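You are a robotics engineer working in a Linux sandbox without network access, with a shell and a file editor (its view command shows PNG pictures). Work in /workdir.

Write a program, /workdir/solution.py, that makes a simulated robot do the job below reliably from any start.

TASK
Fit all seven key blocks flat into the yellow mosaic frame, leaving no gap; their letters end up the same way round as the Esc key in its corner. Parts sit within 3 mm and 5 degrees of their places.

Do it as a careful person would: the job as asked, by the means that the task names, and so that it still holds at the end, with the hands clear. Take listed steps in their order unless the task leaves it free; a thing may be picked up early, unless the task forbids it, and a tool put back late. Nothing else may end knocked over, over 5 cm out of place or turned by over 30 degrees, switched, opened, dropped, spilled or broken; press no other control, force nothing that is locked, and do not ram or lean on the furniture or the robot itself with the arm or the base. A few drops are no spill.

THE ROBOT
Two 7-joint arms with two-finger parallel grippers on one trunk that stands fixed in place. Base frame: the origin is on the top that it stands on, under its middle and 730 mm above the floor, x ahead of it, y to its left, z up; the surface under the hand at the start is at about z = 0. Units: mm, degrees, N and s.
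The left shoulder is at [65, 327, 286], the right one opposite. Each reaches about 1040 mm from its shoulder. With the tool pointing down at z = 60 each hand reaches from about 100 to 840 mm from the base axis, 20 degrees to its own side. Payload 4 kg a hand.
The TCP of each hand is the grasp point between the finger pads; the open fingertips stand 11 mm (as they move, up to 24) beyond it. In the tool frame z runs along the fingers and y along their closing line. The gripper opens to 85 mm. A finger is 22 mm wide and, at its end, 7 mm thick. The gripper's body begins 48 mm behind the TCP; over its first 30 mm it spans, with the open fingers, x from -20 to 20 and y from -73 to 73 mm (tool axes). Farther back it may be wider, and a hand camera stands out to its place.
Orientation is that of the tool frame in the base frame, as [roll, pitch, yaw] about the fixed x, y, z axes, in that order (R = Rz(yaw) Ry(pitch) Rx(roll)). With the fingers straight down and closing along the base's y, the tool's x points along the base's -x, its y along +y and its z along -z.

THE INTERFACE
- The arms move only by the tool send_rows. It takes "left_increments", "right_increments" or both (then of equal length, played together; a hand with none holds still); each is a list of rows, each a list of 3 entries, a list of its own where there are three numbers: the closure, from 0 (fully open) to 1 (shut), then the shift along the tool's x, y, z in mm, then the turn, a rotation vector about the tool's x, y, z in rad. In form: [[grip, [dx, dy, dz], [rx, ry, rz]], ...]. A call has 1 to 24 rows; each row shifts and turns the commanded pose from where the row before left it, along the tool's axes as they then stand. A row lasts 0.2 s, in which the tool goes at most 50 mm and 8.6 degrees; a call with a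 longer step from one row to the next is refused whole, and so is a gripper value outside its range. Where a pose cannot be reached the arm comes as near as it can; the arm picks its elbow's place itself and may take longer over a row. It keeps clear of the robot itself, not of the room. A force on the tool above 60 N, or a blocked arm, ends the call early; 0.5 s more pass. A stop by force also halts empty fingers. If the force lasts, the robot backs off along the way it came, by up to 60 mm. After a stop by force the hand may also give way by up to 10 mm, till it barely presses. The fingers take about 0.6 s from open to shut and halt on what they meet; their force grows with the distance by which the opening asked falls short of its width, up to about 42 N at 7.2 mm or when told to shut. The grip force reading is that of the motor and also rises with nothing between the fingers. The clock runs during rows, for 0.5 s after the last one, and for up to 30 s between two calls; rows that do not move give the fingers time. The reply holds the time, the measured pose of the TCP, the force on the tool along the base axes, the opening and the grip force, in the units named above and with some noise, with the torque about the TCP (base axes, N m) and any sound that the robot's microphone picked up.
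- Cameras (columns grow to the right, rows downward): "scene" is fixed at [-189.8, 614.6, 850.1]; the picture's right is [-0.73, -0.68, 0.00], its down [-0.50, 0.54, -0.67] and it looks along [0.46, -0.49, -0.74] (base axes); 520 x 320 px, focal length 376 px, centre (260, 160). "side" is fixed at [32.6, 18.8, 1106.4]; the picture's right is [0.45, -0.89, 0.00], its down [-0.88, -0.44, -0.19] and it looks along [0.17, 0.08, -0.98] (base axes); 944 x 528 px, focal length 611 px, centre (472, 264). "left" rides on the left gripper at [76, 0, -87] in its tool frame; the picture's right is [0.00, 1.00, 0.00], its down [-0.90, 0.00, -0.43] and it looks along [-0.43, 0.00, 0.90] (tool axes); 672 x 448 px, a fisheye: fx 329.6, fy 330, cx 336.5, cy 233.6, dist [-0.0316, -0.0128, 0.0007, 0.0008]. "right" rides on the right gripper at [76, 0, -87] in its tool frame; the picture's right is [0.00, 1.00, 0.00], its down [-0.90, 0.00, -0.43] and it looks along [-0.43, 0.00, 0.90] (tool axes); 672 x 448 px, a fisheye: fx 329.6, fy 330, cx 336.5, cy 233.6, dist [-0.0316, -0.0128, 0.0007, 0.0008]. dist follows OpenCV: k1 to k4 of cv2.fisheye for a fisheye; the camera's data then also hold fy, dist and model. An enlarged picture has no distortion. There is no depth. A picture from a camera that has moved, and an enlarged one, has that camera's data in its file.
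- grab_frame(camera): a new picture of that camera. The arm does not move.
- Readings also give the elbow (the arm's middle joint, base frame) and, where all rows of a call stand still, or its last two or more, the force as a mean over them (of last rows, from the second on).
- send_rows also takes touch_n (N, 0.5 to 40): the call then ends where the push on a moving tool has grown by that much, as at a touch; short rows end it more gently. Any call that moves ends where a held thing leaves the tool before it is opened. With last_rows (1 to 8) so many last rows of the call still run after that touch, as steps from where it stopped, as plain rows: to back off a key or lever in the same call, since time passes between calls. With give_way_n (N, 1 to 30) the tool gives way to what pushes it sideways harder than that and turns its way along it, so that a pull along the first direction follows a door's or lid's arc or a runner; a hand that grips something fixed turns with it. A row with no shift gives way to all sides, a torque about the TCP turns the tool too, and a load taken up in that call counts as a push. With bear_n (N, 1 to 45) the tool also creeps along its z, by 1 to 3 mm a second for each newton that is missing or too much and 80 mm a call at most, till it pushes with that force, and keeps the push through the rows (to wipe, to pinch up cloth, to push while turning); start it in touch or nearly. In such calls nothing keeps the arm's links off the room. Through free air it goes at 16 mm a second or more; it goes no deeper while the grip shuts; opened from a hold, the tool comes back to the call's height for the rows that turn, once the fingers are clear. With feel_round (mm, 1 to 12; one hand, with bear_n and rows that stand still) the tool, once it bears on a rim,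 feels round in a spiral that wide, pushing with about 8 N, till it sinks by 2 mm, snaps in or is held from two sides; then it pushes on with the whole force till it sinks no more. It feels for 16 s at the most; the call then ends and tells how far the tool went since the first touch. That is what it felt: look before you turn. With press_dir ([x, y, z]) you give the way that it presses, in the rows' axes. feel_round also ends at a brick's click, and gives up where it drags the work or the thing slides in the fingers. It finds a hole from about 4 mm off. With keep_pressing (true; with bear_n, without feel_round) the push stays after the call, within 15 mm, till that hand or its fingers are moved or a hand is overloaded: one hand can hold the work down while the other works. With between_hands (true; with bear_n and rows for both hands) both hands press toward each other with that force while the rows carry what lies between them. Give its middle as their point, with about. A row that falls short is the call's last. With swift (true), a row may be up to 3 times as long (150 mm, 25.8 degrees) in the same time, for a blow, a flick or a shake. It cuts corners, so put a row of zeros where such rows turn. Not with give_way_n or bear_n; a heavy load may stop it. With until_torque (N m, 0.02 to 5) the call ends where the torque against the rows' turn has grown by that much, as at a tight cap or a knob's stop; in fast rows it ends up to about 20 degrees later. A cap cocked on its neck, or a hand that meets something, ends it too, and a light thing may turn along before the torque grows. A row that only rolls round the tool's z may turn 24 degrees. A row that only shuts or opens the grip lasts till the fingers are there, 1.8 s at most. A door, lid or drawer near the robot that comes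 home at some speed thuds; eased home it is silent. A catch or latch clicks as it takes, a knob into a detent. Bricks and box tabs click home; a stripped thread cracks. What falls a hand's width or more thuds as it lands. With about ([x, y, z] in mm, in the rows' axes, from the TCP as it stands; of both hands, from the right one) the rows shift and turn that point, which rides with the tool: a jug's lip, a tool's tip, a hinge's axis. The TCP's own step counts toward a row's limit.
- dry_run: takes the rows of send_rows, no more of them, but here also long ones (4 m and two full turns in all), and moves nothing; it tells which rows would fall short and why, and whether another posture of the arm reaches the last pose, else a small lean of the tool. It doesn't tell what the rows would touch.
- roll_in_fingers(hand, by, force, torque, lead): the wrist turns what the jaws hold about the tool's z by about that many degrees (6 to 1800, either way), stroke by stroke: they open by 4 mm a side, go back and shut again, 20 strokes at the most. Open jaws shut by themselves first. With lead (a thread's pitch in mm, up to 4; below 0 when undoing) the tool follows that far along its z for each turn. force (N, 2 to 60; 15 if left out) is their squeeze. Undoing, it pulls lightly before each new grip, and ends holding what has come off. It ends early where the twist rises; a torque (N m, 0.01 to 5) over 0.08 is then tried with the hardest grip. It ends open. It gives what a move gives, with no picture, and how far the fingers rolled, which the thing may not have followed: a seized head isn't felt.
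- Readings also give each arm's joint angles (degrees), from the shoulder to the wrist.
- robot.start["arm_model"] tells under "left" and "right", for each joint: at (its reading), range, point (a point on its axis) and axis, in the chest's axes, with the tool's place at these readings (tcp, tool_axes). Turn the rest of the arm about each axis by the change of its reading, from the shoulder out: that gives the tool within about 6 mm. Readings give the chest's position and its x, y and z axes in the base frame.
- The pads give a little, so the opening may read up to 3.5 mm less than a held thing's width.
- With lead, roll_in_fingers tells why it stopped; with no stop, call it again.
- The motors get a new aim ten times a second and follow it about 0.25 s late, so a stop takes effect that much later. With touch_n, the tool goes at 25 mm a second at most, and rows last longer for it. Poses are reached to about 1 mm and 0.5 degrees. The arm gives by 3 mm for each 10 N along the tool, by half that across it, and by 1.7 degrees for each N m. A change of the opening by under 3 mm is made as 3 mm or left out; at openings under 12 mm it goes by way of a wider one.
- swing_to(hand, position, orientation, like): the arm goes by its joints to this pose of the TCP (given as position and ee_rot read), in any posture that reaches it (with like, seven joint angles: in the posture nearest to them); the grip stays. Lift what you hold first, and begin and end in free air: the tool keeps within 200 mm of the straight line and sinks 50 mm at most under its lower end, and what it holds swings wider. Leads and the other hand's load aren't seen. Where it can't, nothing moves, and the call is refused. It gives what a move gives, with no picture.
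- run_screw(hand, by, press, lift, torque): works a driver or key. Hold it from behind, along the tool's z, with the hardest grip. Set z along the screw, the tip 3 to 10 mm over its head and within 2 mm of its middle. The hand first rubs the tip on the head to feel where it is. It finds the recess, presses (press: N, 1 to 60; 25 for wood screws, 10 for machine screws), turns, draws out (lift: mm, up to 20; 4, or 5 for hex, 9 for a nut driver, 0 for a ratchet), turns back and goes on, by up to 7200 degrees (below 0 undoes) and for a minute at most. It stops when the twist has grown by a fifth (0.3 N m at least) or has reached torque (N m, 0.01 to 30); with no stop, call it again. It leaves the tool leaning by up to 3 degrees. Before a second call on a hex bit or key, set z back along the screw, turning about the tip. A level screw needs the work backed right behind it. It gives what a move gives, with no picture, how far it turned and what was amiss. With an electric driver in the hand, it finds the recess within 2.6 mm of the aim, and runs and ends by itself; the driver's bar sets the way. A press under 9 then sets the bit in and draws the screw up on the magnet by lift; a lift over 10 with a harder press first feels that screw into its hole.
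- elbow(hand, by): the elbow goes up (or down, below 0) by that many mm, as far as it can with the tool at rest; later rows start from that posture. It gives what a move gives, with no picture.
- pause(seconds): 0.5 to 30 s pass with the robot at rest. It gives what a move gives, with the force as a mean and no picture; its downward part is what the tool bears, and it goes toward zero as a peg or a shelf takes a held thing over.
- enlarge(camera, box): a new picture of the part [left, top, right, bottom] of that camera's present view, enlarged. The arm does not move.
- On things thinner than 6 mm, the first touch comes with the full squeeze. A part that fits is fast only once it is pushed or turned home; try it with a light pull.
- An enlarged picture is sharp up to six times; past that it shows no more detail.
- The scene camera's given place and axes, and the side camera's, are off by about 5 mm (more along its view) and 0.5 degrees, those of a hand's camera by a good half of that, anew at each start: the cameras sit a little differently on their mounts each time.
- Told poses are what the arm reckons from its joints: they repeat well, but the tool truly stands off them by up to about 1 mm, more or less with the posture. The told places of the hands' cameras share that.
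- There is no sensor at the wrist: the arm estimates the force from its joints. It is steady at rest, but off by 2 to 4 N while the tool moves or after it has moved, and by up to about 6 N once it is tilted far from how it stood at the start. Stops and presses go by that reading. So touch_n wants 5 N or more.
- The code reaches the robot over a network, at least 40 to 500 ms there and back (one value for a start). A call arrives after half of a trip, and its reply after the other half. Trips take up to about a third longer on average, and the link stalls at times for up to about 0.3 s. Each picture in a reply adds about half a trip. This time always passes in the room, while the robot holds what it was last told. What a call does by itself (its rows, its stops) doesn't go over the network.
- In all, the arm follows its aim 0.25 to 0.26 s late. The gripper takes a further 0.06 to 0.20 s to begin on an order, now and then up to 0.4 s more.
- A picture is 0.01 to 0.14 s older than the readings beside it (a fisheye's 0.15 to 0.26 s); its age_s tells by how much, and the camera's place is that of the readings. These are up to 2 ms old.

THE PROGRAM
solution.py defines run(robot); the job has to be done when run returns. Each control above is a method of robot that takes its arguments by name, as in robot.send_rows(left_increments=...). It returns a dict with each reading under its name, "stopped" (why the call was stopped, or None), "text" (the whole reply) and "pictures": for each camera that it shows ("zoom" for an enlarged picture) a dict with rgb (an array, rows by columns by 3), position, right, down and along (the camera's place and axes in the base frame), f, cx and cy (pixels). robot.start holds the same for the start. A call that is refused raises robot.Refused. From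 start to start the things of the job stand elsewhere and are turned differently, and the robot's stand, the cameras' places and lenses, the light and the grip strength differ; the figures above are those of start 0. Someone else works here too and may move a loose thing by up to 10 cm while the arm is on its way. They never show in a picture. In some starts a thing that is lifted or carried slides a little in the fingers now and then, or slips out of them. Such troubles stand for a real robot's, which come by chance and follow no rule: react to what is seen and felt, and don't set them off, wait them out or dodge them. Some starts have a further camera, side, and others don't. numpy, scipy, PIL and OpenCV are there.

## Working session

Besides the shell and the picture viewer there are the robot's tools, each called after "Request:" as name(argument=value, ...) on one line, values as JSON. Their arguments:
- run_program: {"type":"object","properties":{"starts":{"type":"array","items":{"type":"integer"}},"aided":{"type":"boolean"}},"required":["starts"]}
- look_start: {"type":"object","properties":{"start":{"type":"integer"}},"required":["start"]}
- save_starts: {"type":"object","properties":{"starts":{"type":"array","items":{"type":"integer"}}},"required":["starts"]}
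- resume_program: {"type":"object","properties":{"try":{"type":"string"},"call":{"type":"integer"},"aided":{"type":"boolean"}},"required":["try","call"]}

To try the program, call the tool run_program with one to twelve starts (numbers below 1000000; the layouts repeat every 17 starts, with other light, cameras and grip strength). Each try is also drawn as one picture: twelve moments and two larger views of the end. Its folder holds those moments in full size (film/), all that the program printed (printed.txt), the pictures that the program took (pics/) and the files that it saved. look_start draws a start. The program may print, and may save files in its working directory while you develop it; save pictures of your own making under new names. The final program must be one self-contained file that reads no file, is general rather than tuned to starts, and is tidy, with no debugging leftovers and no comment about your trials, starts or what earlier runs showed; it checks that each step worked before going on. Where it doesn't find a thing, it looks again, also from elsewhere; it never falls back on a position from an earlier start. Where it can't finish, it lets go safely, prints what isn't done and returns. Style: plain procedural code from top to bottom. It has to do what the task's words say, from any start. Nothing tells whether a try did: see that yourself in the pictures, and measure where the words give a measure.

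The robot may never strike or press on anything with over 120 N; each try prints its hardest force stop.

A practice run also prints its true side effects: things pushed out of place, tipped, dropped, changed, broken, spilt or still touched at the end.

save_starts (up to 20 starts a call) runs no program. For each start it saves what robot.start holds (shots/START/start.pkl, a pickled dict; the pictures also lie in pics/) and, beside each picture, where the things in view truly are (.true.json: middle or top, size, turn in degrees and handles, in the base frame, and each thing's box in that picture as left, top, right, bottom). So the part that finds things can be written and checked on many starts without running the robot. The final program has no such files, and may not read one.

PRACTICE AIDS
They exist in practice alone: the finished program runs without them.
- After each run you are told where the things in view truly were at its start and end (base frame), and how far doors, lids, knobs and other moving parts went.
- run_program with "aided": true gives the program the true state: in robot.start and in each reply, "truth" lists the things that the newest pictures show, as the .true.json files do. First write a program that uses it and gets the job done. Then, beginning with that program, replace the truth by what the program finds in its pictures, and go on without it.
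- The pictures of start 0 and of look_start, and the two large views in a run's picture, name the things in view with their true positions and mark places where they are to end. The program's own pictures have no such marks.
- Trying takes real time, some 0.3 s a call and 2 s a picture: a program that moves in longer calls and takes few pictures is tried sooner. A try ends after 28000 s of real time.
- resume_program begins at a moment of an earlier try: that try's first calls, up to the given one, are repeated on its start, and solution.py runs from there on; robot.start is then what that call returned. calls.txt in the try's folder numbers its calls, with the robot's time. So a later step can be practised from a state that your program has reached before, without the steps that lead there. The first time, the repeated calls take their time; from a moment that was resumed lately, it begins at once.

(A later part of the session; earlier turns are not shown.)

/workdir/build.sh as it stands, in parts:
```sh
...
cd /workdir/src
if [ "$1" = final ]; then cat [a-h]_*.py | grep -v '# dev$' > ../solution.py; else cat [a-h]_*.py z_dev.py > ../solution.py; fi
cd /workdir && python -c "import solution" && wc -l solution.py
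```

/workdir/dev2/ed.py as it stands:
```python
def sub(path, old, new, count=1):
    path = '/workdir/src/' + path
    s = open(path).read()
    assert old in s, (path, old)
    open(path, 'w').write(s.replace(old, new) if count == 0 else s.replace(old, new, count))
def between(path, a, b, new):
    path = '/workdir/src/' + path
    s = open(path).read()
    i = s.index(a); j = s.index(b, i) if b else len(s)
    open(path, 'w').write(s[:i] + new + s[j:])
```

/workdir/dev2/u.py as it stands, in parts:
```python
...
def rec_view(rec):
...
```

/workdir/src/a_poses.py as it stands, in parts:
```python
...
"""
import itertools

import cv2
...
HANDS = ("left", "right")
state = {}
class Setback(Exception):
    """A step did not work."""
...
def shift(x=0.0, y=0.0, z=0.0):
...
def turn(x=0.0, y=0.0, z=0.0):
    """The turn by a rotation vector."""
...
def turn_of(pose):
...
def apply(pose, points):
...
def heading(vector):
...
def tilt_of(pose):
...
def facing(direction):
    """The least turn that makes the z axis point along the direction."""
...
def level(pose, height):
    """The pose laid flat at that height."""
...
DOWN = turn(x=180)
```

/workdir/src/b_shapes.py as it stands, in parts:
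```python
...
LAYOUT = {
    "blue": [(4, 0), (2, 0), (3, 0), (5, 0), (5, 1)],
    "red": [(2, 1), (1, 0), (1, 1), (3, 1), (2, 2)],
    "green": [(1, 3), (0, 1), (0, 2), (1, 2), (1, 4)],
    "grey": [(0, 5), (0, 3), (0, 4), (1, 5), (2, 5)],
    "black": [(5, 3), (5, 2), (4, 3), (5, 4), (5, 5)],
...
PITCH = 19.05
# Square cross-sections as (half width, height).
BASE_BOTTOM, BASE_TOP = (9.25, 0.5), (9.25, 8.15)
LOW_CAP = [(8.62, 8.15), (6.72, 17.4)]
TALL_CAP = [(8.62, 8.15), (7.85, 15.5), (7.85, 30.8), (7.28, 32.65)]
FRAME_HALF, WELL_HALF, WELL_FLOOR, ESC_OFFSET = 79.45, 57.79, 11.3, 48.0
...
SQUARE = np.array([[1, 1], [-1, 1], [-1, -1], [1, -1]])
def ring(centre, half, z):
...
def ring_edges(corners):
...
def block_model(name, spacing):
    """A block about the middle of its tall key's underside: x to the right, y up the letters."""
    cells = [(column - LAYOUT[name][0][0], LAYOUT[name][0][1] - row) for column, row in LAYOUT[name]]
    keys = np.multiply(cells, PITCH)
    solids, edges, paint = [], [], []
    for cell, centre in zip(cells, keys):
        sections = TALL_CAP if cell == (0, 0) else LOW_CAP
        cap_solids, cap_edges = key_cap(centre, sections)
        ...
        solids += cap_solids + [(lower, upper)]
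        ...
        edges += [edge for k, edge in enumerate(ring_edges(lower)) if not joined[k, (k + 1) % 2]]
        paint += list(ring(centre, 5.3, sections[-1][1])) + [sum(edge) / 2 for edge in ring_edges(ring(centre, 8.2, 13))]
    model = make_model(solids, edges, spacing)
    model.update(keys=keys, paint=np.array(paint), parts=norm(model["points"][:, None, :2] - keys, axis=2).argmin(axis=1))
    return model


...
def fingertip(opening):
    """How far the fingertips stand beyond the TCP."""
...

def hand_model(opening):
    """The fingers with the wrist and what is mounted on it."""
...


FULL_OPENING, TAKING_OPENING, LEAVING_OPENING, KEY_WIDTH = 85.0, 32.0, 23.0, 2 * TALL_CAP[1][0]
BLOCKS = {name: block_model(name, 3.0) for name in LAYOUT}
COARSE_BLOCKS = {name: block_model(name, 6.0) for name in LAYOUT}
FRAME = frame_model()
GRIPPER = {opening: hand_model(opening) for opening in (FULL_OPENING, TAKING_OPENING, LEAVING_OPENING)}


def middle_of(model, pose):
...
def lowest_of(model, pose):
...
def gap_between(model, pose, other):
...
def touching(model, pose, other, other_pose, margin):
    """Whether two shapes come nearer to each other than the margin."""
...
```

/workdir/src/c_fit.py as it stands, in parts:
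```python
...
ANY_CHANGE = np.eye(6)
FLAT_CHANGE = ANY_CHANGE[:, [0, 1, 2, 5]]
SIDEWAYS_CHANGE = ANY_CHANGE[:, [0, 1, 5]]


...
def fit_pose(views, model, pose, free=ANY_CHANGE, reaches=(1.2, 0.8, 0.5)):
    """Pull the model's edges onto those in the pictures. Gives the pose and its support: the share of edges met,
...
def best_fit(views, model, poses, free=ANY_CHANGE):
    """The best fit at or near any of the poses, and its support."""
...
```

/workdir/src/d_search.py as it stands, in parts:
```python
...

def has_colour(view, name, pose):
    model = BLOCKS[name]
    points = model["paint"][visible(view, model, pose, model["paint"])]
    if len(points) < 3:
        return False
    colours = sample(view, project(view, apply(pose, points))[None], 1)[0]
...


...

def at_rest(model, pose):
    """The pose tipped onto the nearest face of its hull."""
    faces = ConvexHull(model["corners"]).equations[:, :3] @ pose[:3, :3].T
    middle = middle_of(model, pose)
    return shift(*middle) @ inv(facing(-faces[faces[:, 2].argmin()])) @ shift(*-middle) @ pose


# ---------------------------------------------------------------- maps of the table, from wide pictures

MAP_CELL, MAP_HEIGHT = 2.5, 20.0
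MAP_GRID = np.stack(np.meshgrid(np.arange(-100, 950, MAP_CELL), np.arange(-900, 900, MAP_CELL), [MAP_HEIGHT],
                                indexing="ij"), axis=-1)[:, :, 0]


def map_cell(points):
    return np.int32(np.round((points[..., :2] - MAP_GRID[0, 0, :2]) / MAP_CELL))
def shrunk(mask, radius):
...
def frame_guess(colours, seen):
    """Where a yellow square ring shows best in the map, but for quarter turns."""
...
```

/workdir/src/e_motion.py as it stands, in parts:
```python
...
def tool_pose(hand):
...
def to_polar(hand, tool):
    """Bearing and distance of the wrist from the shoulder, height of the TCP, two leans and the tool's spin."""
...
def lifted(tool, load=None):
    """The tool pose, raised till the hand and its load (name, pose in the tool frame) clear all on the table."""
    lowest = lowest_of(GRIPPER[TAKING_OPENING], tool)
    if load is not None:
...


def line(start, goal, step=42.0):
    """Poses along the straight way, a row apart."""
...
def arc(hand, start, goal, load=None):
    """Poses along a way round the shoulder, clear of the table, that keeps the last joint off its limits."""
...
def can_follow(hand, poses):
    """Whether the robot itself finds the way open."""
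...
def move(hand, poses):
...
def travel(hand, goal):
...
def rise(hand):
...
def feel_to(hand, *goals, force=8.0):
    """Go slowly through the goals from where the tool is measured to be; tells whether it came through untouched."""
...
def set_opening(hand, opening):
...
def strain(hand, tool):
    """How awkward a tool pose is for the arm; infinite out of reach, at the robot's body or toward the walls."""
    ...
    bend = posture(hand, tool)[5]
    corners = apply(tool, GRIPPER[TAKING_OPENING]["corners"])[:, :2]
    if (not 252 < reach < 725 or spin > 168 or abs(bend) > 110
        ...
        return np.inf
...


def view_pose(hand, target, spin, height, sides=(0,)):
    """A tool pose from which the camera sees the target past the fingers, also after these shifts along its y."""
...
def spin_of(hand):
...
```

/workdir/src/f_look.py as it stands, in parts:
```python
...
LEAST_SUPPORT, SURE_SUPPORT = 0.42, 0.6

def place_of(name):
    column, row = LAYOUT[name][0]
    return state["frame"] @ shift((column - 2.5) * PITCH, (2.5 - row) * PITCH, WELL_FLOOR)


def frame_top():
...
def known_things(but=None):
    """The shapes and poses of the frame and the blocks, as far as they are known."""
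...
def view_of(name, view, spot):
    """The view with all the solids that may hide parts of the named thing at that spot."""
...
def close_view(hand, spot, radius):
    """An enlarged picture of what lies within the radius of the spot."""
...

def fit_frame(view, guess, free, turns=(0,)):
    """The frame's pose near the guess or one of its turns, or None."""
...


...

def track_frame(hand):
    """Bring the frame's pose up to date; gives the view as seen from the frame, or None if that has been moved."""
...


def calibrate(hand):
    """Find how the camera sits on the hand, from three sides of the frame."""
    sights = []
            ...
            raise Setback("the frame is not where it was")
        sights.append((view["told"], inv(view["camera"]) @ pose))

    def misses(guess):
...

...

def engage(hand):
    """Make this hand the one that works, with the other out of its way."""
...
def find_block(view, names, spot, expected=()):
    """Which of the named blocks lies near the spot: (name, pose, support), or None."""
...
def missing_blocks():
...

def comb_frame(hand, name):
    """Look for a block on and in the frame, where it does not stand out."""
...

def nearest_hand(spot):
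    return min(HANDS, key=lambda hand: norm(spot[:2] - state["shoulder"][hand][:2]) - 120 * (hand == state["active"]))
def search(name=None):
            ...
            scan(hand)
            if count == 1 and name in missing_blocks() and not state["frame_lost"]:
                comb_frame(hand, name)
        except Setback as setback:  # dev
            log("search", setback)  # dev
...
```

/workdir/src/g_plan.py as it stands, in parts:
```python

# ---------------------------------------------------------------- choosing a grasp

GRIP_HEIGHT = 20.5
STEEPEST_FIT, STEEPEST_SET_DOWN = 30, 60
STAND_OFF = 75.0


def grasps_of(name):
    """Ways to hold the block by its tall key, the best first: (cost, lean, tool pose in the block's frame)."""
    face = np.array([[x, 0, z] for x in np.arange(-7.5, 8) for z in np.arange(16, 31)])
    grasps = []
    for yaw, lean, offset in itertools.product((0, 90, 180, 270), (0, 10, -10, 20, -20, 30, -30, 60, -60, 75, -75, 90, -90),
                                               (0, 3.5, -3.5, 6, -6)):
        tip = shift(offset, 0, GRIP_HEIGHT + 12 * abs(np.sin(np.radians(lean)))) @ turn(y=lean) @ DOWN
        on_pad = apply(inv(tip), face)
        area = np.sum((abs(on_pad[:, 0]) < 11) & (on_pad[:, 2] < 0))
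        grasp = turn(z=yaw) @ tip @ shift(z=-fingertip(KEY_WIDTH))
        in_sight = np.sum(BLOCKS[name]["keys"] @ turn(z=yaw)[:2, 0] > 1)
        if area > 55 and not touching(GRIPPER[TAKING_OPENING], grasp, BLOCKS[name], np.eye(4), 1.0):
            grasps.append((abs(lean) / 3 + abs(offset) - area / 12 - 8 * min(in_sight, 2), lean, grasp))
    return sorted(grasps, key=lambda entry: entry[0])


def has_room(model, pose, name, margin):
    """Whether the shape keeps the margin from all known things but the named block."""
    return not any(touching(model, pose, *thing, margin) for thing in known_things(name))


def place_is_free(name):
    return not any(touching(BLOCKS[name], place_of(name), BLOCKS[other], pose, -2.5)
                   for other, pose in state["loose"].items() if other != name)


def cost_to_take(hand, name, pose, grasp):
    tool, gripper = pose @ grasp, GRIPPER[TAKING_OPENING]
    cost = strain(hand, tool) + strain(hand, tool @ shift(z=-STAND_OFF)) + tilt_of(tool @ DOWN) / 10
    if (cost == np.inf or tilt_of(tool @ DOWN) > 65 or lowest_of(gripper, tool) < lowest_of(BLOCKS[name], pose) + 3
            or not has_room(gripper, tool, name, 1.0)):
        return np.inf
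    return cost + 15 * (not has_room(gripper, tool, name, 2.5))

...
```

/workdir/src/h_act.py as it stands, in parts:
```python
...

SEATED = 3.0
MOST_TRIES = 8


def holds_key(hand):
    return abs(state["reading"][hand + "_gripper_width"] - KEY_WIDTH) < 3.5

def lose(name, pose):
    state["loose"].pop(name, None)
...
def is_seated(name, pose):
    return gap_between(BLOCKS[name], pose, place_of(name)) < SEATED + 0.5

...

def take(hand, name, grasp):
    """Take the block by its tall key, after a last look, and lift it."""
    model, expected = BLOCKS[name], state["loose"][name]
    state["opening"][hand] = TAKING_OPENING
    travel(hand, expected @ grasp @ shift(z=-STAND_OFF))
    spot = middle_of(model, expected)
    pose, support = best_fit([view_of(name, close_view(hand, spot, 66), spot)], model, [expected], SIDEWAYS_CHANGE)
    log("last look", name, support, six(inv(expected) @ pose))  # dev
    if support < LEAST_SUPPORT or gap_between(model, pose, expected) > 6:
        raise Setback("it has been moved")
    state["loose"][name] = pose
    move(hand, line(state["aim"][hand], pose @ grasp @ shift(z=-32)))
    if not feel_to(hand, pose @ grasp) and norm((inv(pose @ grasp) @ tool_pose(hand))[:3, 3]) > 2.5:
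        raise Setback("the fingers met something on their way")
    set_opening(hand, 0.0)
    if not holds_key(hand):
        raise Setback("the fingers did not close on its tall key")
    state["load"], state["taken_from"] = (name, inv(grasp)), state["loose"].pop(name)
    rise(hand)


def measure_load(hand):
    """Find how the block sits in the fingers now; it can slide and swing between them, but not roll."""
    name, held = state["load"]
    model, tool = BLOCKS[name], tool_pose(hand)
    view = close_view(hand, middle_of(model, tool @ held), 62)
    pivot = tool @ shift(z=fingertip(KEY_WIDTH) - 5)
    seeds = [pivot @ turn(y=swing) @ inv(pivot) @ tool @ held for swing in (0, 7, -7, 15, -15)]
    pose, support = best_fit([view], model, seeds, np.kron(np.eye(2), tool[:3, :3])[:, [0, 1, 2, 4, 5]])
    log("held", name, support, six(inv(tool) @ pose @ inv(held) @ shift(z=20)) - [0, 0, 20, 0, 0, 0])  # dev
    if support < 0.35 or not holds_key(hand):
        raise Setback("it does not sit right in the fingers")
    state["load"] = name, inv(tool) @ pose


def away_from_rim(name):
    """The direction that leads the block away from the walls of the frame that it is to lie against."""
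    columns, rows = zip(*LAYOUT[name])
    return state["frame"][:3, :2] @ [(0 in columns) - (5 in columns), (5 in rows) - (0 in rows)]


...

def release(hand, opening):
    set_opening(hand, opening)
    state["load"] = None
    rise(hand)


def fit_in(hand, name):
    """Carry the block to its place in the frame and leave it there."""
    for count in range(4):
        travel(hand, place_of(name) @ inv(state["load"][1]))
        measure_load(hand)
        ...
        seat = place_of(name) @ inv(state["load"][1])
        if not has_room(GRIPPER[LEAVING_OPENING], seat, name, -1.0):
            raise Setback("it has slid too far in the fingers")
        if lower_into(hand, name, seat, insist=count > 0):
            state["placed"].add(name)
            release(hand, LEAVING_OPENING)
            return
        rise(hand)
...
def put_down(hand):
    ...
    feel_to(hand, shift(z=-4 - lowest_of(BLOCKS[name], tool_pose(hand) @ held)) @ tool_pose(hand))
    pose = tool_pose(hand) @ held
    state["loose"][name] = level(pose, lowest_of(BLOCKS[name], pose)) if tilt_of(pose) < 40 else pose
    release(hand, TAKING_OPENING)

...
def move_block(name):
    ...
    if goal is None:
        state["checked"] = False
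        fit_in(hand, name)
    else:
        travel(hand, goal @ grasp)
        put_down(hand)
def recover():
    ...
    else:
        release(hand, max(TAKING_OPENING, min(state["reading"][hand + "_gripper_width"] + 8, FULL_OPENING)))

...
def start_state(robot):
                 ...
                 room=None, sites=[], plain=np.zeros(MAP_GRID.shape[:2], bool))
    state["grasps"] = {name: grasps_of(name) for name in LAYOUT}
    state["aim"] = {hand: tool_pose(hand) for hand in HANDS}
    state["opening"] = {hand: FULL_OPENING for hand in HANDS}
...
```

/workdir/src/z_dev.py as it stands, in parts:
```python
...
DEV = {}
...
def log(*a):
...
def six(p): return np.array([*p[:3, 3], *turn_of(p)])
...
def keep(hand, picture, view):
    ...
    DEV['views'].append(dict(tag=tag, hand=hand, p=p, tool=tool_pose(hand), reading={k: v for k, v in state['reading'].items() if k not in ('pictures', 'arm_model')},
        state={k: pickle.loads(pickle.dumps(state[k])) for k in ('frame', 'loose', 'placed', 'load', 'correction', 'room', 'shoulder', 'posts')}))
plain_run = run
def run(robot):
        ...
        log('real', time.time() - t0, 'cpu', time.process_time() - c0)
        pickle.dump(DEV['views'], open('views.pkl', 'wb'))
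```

```bash
cd /workdir/dev2 && cp ../solution.py sol_011.py && python - <<'EOF'
from ed import *
sub('a_poses.py', 'import itertools\n', 'import functools\nimport itertools\n')
sub('b_shapes.py', '(9.25, 0.5), (9.25, 8.15)', '(9.2, 0.4), (9.2, 8.1)')
sub('b_shapes.py', '[(8.62, 8.15), (6.72, 17.4)]', '[(8.7, 8.1), (6.72, 17.5)]')
sub('b_shapes.py', '[(8.62, 8.15), (7.85, 15.5), (7.85, 30.8), (7.28, 32.65)]', '[(8.7, 8.1), (7.9, 15.5), (7.9, 30.8), (7.25, 32.65)]')
sub('b_shapes.py', '''        paint += list(ring(centre, 5.3, sections[-1][1])) + [sum(edge) / 2 for edge in ring_edges(ring(centre, 8.2, 13))]
''', '''        paint += list(ring(centre, 5.3, sections[-1][1]))
        paint += [sum(edge) / 2 for z in range(13, int(sections[-1][1]), 7) for edge in ring_edges(ring(centre, 8.2, z))]
''')
sub('b_shapes.py', 'def hand_model(opening):', '@functools.cache\ndef hand_model(opening):')
sub('b_shapes.py', '''FULL_OPENING, TAKING_OPENING, LEAVING_OPENING, KEY_WIDTH = 85.0, 32.0, 23.0, 2 * TALL_CAP[1][0]
''', '''KEY_WIDTH = 2 * TALL_CAP[1][0]
FULL_OPENING, LEAVING_OPENING, TAKING_PLAY = 85.0, 23.0, 16.0
''')
sub('b_shapes.py', '''GRIPPER = {opening: hand_model(opening) for opening in (FULL_OPENING, TAKING_OPENING, LEAVING_OPENING)}
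''', '')

sub('d_search.py', '''def has_colour(view, name, pose):
    model''', '''def has_colour(view, name, pose):
    """Whether the keys show the block's colour, as far as they show at all."""
    model''')
sub('d_search.py', '''    if len(points) < 3:
        return False''', '''    if len(points) < 4:
        return True''')
between('d_search.py', 'def at_rest(', '# -----', '''def at_rest(model, pose):
    """The pose that a block tips into on a level surface."""
    middle = middle_of(model, pose)
    corners, down = apply(pose, model["corners"]) - middle, np.array([0.0, 0.0, -1.0])
    for _ in range(300):
        foot = corners[(corners @ down).argmax()]
        lever = foot - (foot @ down) * down
        down -= 0.02 * lever / (norm(lever) + 1e-9)
        down /= norm(down)
    faces = ConvexHull(corners).equations[:, :3]
    rest = shift(*middle) @ inv(facing(-faces[(faces @ down).argmax()])) @ shift(*-middle) @ pose
    return shift(z=lowest_of(model, pose) - lowest_of(model, rest)) @ rest


''')

sub('e_motion.py', 'lowest = lowest_of(GRIPPER[TAKING_OPENING], tool)', 'lowest = min(lowest_of(hand_model(opening), tool) for opening in (KEY_WIDTH, FULL_OPENING))')
sub('e_motion.py', 'GRIPPER[TAKING_OPENING]["corners"]', 'hand_model(KEY_WIDTH)["corners"]')

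sub('f_look.py', '''def place_of(name):
    column, row = LAYOUT[name][0]
    return state["frame"] @ shift((column - 2.5) * PITCH, (2.5 - row) * PITCH, WELL_FLOOR)
''', '''def place_of(name, frame=None):
    column, row = LAYOUT[name][0]
    return (state["frame"] if frame is None else frame) @ shift((column - 2.5) * PITCH, (2.5 - row) * PITCH, WELL_FLOOR)
''')
between('f_look.py', 'def fit_frame(', 'def track_frame(', '''def fit_frame(view, guess, free):
    """The frame's pose near the guess, or None."""
    views = [view_of("frame", view, guess[:3, 3])]
    rough = [fit_pose(views, FRAME, guess @ shift(*offset), free, (5, 3, 2))[0] for offset in [(0, 0), *5 * SQUARE]]
    pose, support = best_fit(views, FRAME, [guess] + rough, free)
    log("frame", support, six(inv(guess) @ pose))  # dev
    return pose if support > LEAST_SUPPORT and abs(pose[2, 3]) < 25 and tilt_of(pose) < 5 else None


def right_way_round(view, pose, bias):
    """The quarter turn of the frame that shows the Esc key and the blocks in their places; the bias favours its last pose."""
    def evidence(turned):
        unturned = state["frame"] is not None and norm(turn_of(inv(turned) @ state["frame"])) < 45
        colours = sum(has_colour(view, name, place_of(name, turned)) for name in state["placed"])
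        log("   way round", heading(turned[:, 0]), fit_pose([view], FRAME, turned)[1], colours, unturned)  # dev
        return fit_pose([view], FRAME, turned)[1] + colours + bias * unturned

    return max((pose @ turn(z=angle) for angle in (0, 90, 180, 270)), key=evidence)


def find_frame(hand, colours, seen):
    """Look for the frame where a map shows it best; tells whether it is there."""
    guess = frame_guess(colours, seen)
    view = close_view(hand, guess[:3, 3], 135)
    pose = fit_frame(view, guess, ANY_CHANGE)
    if pose is not None:
        state["frame"] = level(right_way_round(view, pose, 0.1), 0)
    return pose is not None


''')
sub('f_look.py', '''    """Find how the camera sits on the hand, from three sides of the frame."""''', '''    """Find how the camera sits on the hand, and which way round the frame lies, from three sides."""''')
sub('f_look.py', '''        sights.append((view["told"], inv(view["camera"]) @ pose))
''', '''        pose = right_way_round(view, pose, 0.0)
        state["frame"] = level(pose, 0)
        sights.append((view["told"], inv(view["camera"]) @ pose))
''')
between('f_look.py', 'def comb_frame(', 'def nearest_hand(', '''def comb(hand, name, centre):
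    """Look for a block all round a spot, for where it does not stand out: on the frame, or with its keys down."""
    centre = centre * [1, 1, 0]
    travel(hand, view_pose(hand, centre, spin_of(hand), 200))
    view = close_view(hand, centre, 135)
    spots = [centre + [x, y, 30] for x, y in itertools.product((-80, -40, 0, 40, 80), repeat=2)]
    found = (None, None, LEAST_SUPPORT)
    for spot in sorted(spots, key=lambda spot: norm(spot - centre)):
        if found[2] < SURE_SUPPORT:
            found = max(found, find_block(view, [name], spot, [place_of(name)]) or found, key=lambda entry: entry[2])
    if found[0]:
        state["loose"][name] = found[1]


''')
sub('f_look.py', '''            if count == 1 and name in missing_blocks() and not state["frame_lost"]:
                comb_frame(hand, name)
''', '''            if count < 2 and name in missing_blocks() and not state["frame_lost"]:
                comb(hand, name, frame_top() if count else spot)
''')

open('/workdir/src/g_plan.py', 'w').write('''

# ---------------------------------------------------------------- choosing a grasp

GRIP_HEIGHT = 20.5
STEEPEST_FIT, STEEPEST_TOOL = 30, 60
STAND_OFF = 75.0


def grasp_at(name, yaw, lean, tip, face, width):
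    """The grasp with the fingertips there, on a face of the turned block; None if it does not hold or has no room."""
    on_pad = apply(inv(tip), face)
    area = np.sum((abs(on_pad[:, 0]) < 11) & (on_pad[:, 2] < 0))
    tool = turn(z=yaw) @ tip @ shift(z=-fingertip(width))
    if area < 56 or any(touching(hand_model(width + play), tool, BLOCKS[name], np.eye(4), 1.0) for play in (TAKING_PLAY, 4)):
        return None
    return dict(tool=tool, lean=lean, width=width, cost=abs(lean) / 3 - area / 12)


@functools.cache
def key_grasps(name):
    """Ways to hold the block by its tall key; those count as better that leave more of it in the camera's sight."""
    face = np.array([[x, 0, z] for x in np.arange(-7.5, 8) for z in np.arange(16, 31)])
    grasps = []
    for yaw, lean, offset in itertools.product((0, 90, 180, 270), (0, 10, -10, 20, -20, 30, -30, 60, -60, 75, -75, 90, -90),
                                               (0, 3.5, -3.5, 6, -6)):
        tip = shift(offset, 0, GRIP_HEIGHT + 12 * abs(np.sin(np.radians(lean)))) @ turn(y=lean) @ DOWN
        grasp = grasp_at(name, yaw, lean, tip, face, KEY_WIDTH)
        if grasp:
            grasp["cost"] += abs(offset) - 8 * min(2, np.sum(BLOCKS[name]["keys"] @ turn(z=yaw)[:2, 0] > 1))
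            grasps.append(grasp)
    return grasps


@functools.cache
def base_grasps(name):
    """Ways to hold the block across a row of its base, from all round; they serve to turn it over."""
    face = np.array([[x, 0, z] for x in np.arange(-8.5, 9) for z in np.arange(1, 9)])
    grasps = []
    for yaw in (0, 90, 180, 270):
        cells = np.round(BLOCKS[name]["keys"] @ turn(z=yaw)[:2, :2] / PITCH)
        for row, lean, offset, depth in itertools.product(np.unique(cells[:, 0]), range(-165, 181, 15), (0, 7, -7), (1, 6)):
            span = cells[cells[:, 0] == row, 1] * PITCH
            middle, width = shift(row * PITCH, span.mean()), np.ptp(span) + 2 * BASE_TOP[0]
            if abs(lean) > STEEPEST_FIT and width + TAKING_PLAY < FULL_OPENING:
                tip = middle @ shift(z=4.5) @ turn(y=lean) @ DOWN @ shift(offset, 0, depth)
                grasps.append(grasp_at(name, yaw, lean, tip, apply(middle, face), width))
    return [grasp for grasp in grasps if grasp]


def fitting_grasps(name):
    return [grasp for grasp in key_grasps(name) if abs(grasp["lean"]) <= STEEPEST_FIT]


def has_room(opening, tool, name, margin):
    """Whether the hand keeps the margin from all known things but the named block."""
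    return not any(touching(hand_model(opening), tool, *thing, margin) for thing in known_things(name))


def place_is_free(name):
    return not any(touching(BLOCKS[name], place_of(name), BLOCKS[other], pose, -2.5)
                   for other, pose in state["loose"].items() if other != name)


def cost_to_hold(name, pose, grasp):
    """The cost of a grasp on a block that rests in this attitude; infinite if it leans too far or meets the surface."""
    tool = pose @ grasp["tool"]
    clearance = min(lowest_of(hand_model(grasp["width"] + play), tool) for play in (0, TAKING_PLAY)) - lowest_of(BLOCKS[name], pose)
    if tilt_of(tool @ DOWN) > STEEPEST_TOOL + 5 or clearance < 3:
        return np.inf
    return grasp["cost"] + tilt_of(tool @ DOWN) / 10 + max(0, 13 - clearance)


def cost_to_reach(hand, tool):
    return strain(hand, tool) + strain(hand, tool @ shift(z=-STAND_OFF))


def cost_to_take(hand, name, grasp):
    tool, opening = state["loose"][name] @ grasp["tool"], grasp["width"] + TAKING_PLAY
    cost = cost_to_hold(name, state["loose"][name], grasp)
    if cost == np.inf or cost_to_reach(hand, tool) == np.inf or not has_room(opening, tool, name, 1.0):
        return np.inf
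    return cost + cost_to_reach(hand, tool) + 15 * (not has_room(opening, tool, name, 2.5))


def cost_to_fit(hand, name, grasp):
    tool = place_of(name) @ grasp["tool"]
    if strain(hand, tool) == np.inf or not has_room(LEAVING_OPENING, tool, name, 0.5):
        return np.inf
    return strain(hand, tool) + 15 * (not has_room(LEAVING_OPENING, tool, name, 1.5))


def cheapest(options, count):
    """So many of the options, each led by its cost, that are possible at all."""
    return sorted((option for option in options if option[0] < np.inf), key=lambda option: option[0])[:count]


def free_spots():
    """Plain places between the robot and the things where a block can be set down."""
    spots = MAP_GRID[::16, ::16][shrunk(state["plain"], 55)[::16, ::16]] * [1, 1, 0]
    if state["room"] is not None:
        spots = spots[(spots[:, :2] @ state["room"][:, :2].T + state["room"][:, 2]).max(axis=1) < 40]
    return [spot for spot in spots if all(norm(apply(pose, model["corners"])[:, :2] - spot[:2], axis=1).min() > 75
                                          for model, pose in known_things())]


def most_upright(name, grasp):
    """The block on the table at the origin, as nearly upright as it can be held with this grasp."""
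    pose = turn(y=np.clip(grasp["lean"], -STEEPEST_TOOL, STEEPEST_TOOL)) @ DOWN @ inv(grasp["tool"])
    return shift(*-middle_of(BLOCKS[name], pose)[:2], -lowest_of(BLOCKS[name], pose)) @ pose


def next_grasps(name, rest):
    """The best ways (cost, hand, grasp) to go on with a block that rests in this attitude."""
    if tilt_of(rest) < 5:
        return [option for hand in HANDS for option in cheapest(
            ((grasp["cost"] + cost_to_fit(hand, name, grasp), hand, grasp) for grasp in fitting_grasps(name)), 3)]
    options = [(60 + cost_to_hold(name, rest, grasp) + abs(grasp["lean"]), grasp) for grasp in key_grasps(name) + base_grasps(name)]
    return [(cost, hand, grasp) for cost, grasp in cheapest(options, 3) for hand in HANDS]


def set_downs(hand, name, grasp, spots):
    """Poses (with their costs) to set the block down in, so that it can be taken on from there."""
    held = most_upright(name, grasp)
    rest = at_rest(BLOCKS[name], held)
    onward, options = next_grasps(name, rest), []
    for spot, yaw in itertools.product(spots if onward else [], range(0, 360, 30)):
        site = shift(*spot) @ turn(z=yaw)
        cost = cost_to_reach(hand, site @ held @ grasp["tool"]) + norm(spot - state["loose"][name][:3, 3]) / 50
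        if cost < np.inf:
            cost += min(more + 5 * (other != hand) + cost_to_reach(other, site @ rest @ after["tool"]) for more, other, after in onward)
            options.append((cost + tilt_of(held) / 3, site @ held))
    return cheapest((option for option in cheapest(options, 30)
                     if has_room(grasp["width"] + TAKING_PLAY, shift(z=-5) @ option[1] @ grasp["tool"], name, 10)), 3)


def direct_plans(hand, name):
    """Ways (cost, grasp, None) to bring the block straight into its place."""
    takes = cheapest(((cost_to_take(hand, name, grasp), grasp) for grasp in fitting_grasps(name) if place_is_free(name)), None)
    return cheapest(((cost + cost_to_fit(hand, name, grasp), grasp, None) for cost, grasp in takes), 12)


def relay_plans(hand, name):
    """Ways (cost, grasp, pose) to set the block down so that it lies better."""
    spots = sorted(free_spots(), key=lambda spot: norm(spot - state["loose"][name][:3, 3]))
    takes = cheapest(((cost_to_take(hand, name, grasp) + abs(grasp["lean"]) / 2, grasp) for grasp in key_grasps(name) + base_grasps(name)
                      if cost_to_hold(name, most_upright(name, grasp), grasp) < np.inf), 6)
    return cheapest(((cost + more, grasp, goal) for cost, grasp in takes
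                     for more, goal in set_downs(hand, name, grasp, spots[::len(spots) // 40 + 1])), 12)


def choose_plan(name):
    """The hand, grasp and set-down (None for the frame) of the best plan that the robot finds open."""
    for plans in (direct_plans, relay_plans):
        options = [(cost + 30 * (hand != state["active"]), hand, grasp, goal) for hand in HANDS for cost, grasp, goal in plans(hand, name)]
        for cost, hand, grasp, goal in cheapest(options, None):
            engage(hand)
            tool, load = state["loose"][name] @ grasp["tool"], (name, inv(grasp["tool"]))
            end = (place_of(name) if goal is None else goal) @ grasp["tool"]
            way = arc(hand, state["aim"][hand], tool @ shift(z=-STAND_OFF)) + [tool] * 5 + arc(hand, tool, end, load) + [end]
            log("plan", name, hand, goal is None, cost, grasp["lean"], grasp["width"], six(grasp["tool"]), to_polar(hand, tool).round(), to_polar(hand, end).round())  # dev
            if can_follow(hand, way):
                return hand, grasp, goal
    raise Setback("no hand can take it as it lies")
''')

sub('h_act.py', 'SEATED = 3.0\n', 'IN_PLACE, ALL_THE_WAY = 3.5, 5.0\n')
between('h_act.py', 'def holds_key(', 'def lose(', '''def holds(hand):
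    return abs(state["reading"][hand + "_gripper_width"] - state["grasp"]["width"] + 0.5) < 3.5


''')
sub('h_act.py', 'SEATED + 0.5', 'IN_PLACE')
sub('h_act.py', 'SEATED', 'ALL_THE_WAY', 0)
sub('h_act.py', 'holds_key(', 'holds(', 0)
between('h_act.py', 'def take(', 'def away_from_rim(', '''def take(hand, name, grasp):
    """Take the block, after a last look, and lift it."""
    model, expected = BLOCKS[name], state["loose"][name]
    state["grasp"], state["opening"][hand] = grasp, grasp["width"] + TAKING_PLAY
    travel(hand, expected @ grasp["tool"] @ shift(z=-STAND_OFF))
    spot, across = middle_of(model, expected), np.column_stack([changes_of(tool_pose(hand))[:, :2], ANY_CHANGE[5]])
    pose, support = best_fit([view_of(name, close_view(hand, spot, 66), spot)], model, [expected], across)
    log("last look", name, support, six(inv(expected) @ pose))  # dev
    if support < 0.35 or gap_between(model, pose, expected) > 6:
        raise Setback("it has been moved")
    state["loose"][name], tool = pose, pose @ grasp["tool"]
    move(hand, line(state["aim"][hand], tool @ shift(z=-32)))
    if not feel_to(hand, tool) and norm((inv(tool) @ tool_pose(hand))[:3, 3]) > 2.5:
        grasp["cost"] += 20
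        raise Setback("the fingers met something on their way")
    set_opening(hand, 0.0)
    if not holds(hand):
        grasp["cost"] += 5
        raise Setback("the fingers did not close on it")
    state["load"], state["taken_from"] = (name, inv(grasp["tool"])), state["loose"].pop(name)
    rise(hand)


def measure_load(hand):
    """Find how the block sits in the fingers now. It can sink and swing between them, but not rise or roll."""
    name, held = state["load"]
    model, tool = BLOCKS[name], tool_pose(hand)
    view = close_view(hand, middle_of(model, tool @ held), 62)
    pivot = tool @ shift(z=fingertip(KEY_WIDTH) - 5)
    seeds = [pivot @ turn(y=swing) @ inv(pivot) @ tool @ held for swing in (0, 7, -7, 15, -15)]
    pose, support = best_fit([view], model, seeds, changes_of(tool)[:, [0, 1, 2, 4, 5]])
    key = [0, 0, GRIP_HEIGHT]
    ray, risen = apply(pose, key) - view["camera"][:3, 3], (apply(tool @ held, key) - apply(pose, key)) @ tool[:3, 2]
    if risen > 1:
        pose = shift(*ray / (ray @ tool[:3, 2]) * (risen - 1)) @ pose
        pose, support = fit_pose([view], model, pose, changes_of(tool)[:, [0, 1, 4, 5]])
    log("held", name, support, six(inv(tool) @ pose @ inv(held) @ shift(z=20)) - [0, 0, 20, 0, 0, 0], risen)  # dev
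    if support < 0.35 or not holds(hand):
        raise Setback("it does not sit right in the fingers")
    state["load"] = name, inv(tool) @ pose


''')
sub('c_fit.py', 'SIDEWAYS_CHANGE = ANY_CHANGE[:, [0, 1, 5]]\n', '''

def changes_of(pose):
    """The shifts along and the turns about the pose's own axes."""
    return np.kron(np.eye(2), pose[:3, :3])
''')
between('h_act.py', 'def release(', 'def fit_in(', '''def release(hand, opening):
    """Open the fingers and draw them back; a steep hand goes straight up, a leaning one first the way it came."""
    set_opening(hand, opening)
    state["load"] = None
    if tilt_of(state["aim"][hand] @ DOWN) > STEEPEST_FIT + 10:
        move(hand, line(state["aim"][hand], state["aim"][hand] @ shift(z=-45), 15.0))
    rise(hand)


''')
sub('h_act.py', 'has_room(GRIPPER[LEAVING_OPENING], seat, name, -1.0)', 'has_room(LEAVING_OPENING, seat, name, -1.0)')
sub('h_act.py', '''            state["placed"].add(name)
            release(hand, LEAVING_OPENING)''', '''            state["placed"].add(name)
            state["checked"] = False
            release(hand, LEAVING_OPENING)''')
sub('h_act.py', '''    pose = tool_pose(hand) @ held
    state["loose"][name] = level(pose, lowest_of(BLOCKS[name], pose)) if tilt_of(pose) < 40 else pose
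    release(hand, TAKING_OPENING)''', '''    state["loose"][name] = at_rest(BLOCKS[name], tool_pose(hand) @ held)
    release(hand, state["grasp"]["width"] + TAKING_PLAY)''')
sub('h_act.py', '''        state["checked"] = False
        fit_in(hand, name)''', '''        fit_in(hand, name)''')
sub('h_act.py', 'travel(hand, goal @ grasp)', 'travel(hand, goal @ grasp["tool"])')
sub('h_act.py', '''max(TAKING_OPENING, min(state["reading"][hand + "_gripper_width"] + 8, FULL_OPENING))''',
 '''np.clip(state["reading"][hand + "_gripper_width"] + 8, KEY_WIDTH + TAKING_PLAY, FULL_OPENING)''')
sub('h_act.py', '''    state["grasps"] = {name: grasps_of(name) for name in LAYOUT}
''', '')
sub('z_dev.py', "'shoulder', 'posts')", "'shoulder', 'posts', 'active')")
sub('z_dev.py', "        pickle.dump(DEV['views'], open('views.pkl', 'wb'))", "        pickle.dump(DEV['views'], open('views.pkl', 'wb')); np.save('plain.npy', np.packbits(state['plain']))")
EOF
cd /workdir && ./build.sh && grep -n "GRIPPER\|TAKING_OPENING" solution.py
cd dev2; cat > t7.py <<'EOF'
from u import *
import time
S.DEV['log'] = sys.stdout
for run in ('011_start17', '010_start1', '011_start14'):
    V = load(run)
    for k in [i for i, r in enumerate(V) if 'calibrate' in r['tag']][:3]:
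        v = rec_view(V[k]); t = time.time(); p = fit_frame(v, state['frame'], ANY_CHANGE); q = right_way_round(v, p, 0); print(run, heading(q[:, 0]), time.time() - t)
for n in LAYOUT:
    t = time.time(); print(n, len(key_grasps(n)), len(fitting_grasps(n)), len(base_grasps(n)), time.time() - t)
EOF
python t7.py
```

```text
1441 solution.py
53.9 frame 0.50 [-3.34 -0.67  0.76  0.1  -0.15  0.11]
53.9    way round 125.42 0.50 0 True
53.9    way round -144.58 0.53 0 False
53.9    way round -54.58 0.47 0 False
53.9    way round 35.42 0.75 0 False
011_start17 35.41803035947092 0.6514263153076172
60.1 frame 0.56 [-3.84 -0.16  0.6  -0.01 -0.17  0.14]
60.1    way round 125.44 0.55 0 True
60.1    way round -144.56 0.51 0 False
60.1    way round -54.56 0.49 0 False
60.1    way round 35.44 0.73 0 False
011_start17 35.443500825802495 0.5768022537231445
66.3 frame 0.49 [-3.13 -0.05  0.8  -0.21  0.01  0.15]
66.3    way round 125.45 0.49 0 True
66.3    way round -144.55 0.50 0 False
66.3    way round -54.55 0.48 0 False
66.3    way round 35.45 0.79 0 False
011_start17 35.44886683930324 0.6941947937011719
48.1 frame 0.68 [ 6.82  2.28  0.54 -0.15 -0.07  0.34]
48.1    way round -164.53 0.68 0 True
48.1    way round -74.53 0.53 0 False
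48.1    way round 15.47 0.50 0 False
48.1    way round 105.47 0.49 0 False
010_start1 -164.53207518816993 0.7080824375152588
70.9 frame 0.67 [-4.46 -4.62  0.85 -0.19 -0.04  0.32]
70.9    way round -164.56 0.67 0 True
70.9    way round -74.56 0.49 0 False
70.9    way round 15.44 0.47 0 False
70.9    way round 105.44 0.46 0 False
010_start1 -164.56436927214241 0.6220517158508301
76.4 frame 0.63 [-6.06 -2.7  -0.63 -0.18 -0.06  0.31]
76.4    way round -164.57 0.63 0 True
76.4    way round -74.57 0.44 0 False
76.4    way round 15.43 0.47 0 False
76.4    way round 105.43 0.51 0 False
010_start1 -164.56758522477483 0.4983189105987549
66.2 frame 0.68 [-5.39  1.68  2.58  0.2   0.16  0.27]
66.2    way round -11.15 0.68 0 True
66.2    way round 78.85 0.46 0 False
66.2    way round 168.85 0.45 0 False
66.2    way round -101.15 0.48 0 False
011_start14 -11.146395758766923 0.47088050842285156
92.2 frame 0.71 [7.07 0.6  2.47 0.24 0.16 0.21]
92.2    way round -11.16 0.71 0 True
92.2    way round 78.84 0.43 0 False
92.2    way round 168.84 0.43 0 False
92.2    way round -101.16 0.46 0 False
011_start14 -11.163247821431188 0.5782718658447266
98.5 frame 0.73 [ 5.93  3.75  2.76 -0.01 -0.2   0.17]
98.5    way round -11.21 0.72 0 True
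98.5    way round 78.79 0.54 0 False
98.5    way round 168.79 0.55 0 False
98.5    way round -101.21 0.53 0 False
011_start14 -11.206870769887626 0.7869009971618652
blue 172 116 682 0.43358516693115234
red 172 116 632 0.4503493309020996
green 166 116 716 0.4310786724090576
grey 172 116 924 0.4563722610473633
black 172 116 626 0.3769359588623047
orange 172 116 836 0.4070312976837158
cream 172 116 488 0.39633655548095703
```

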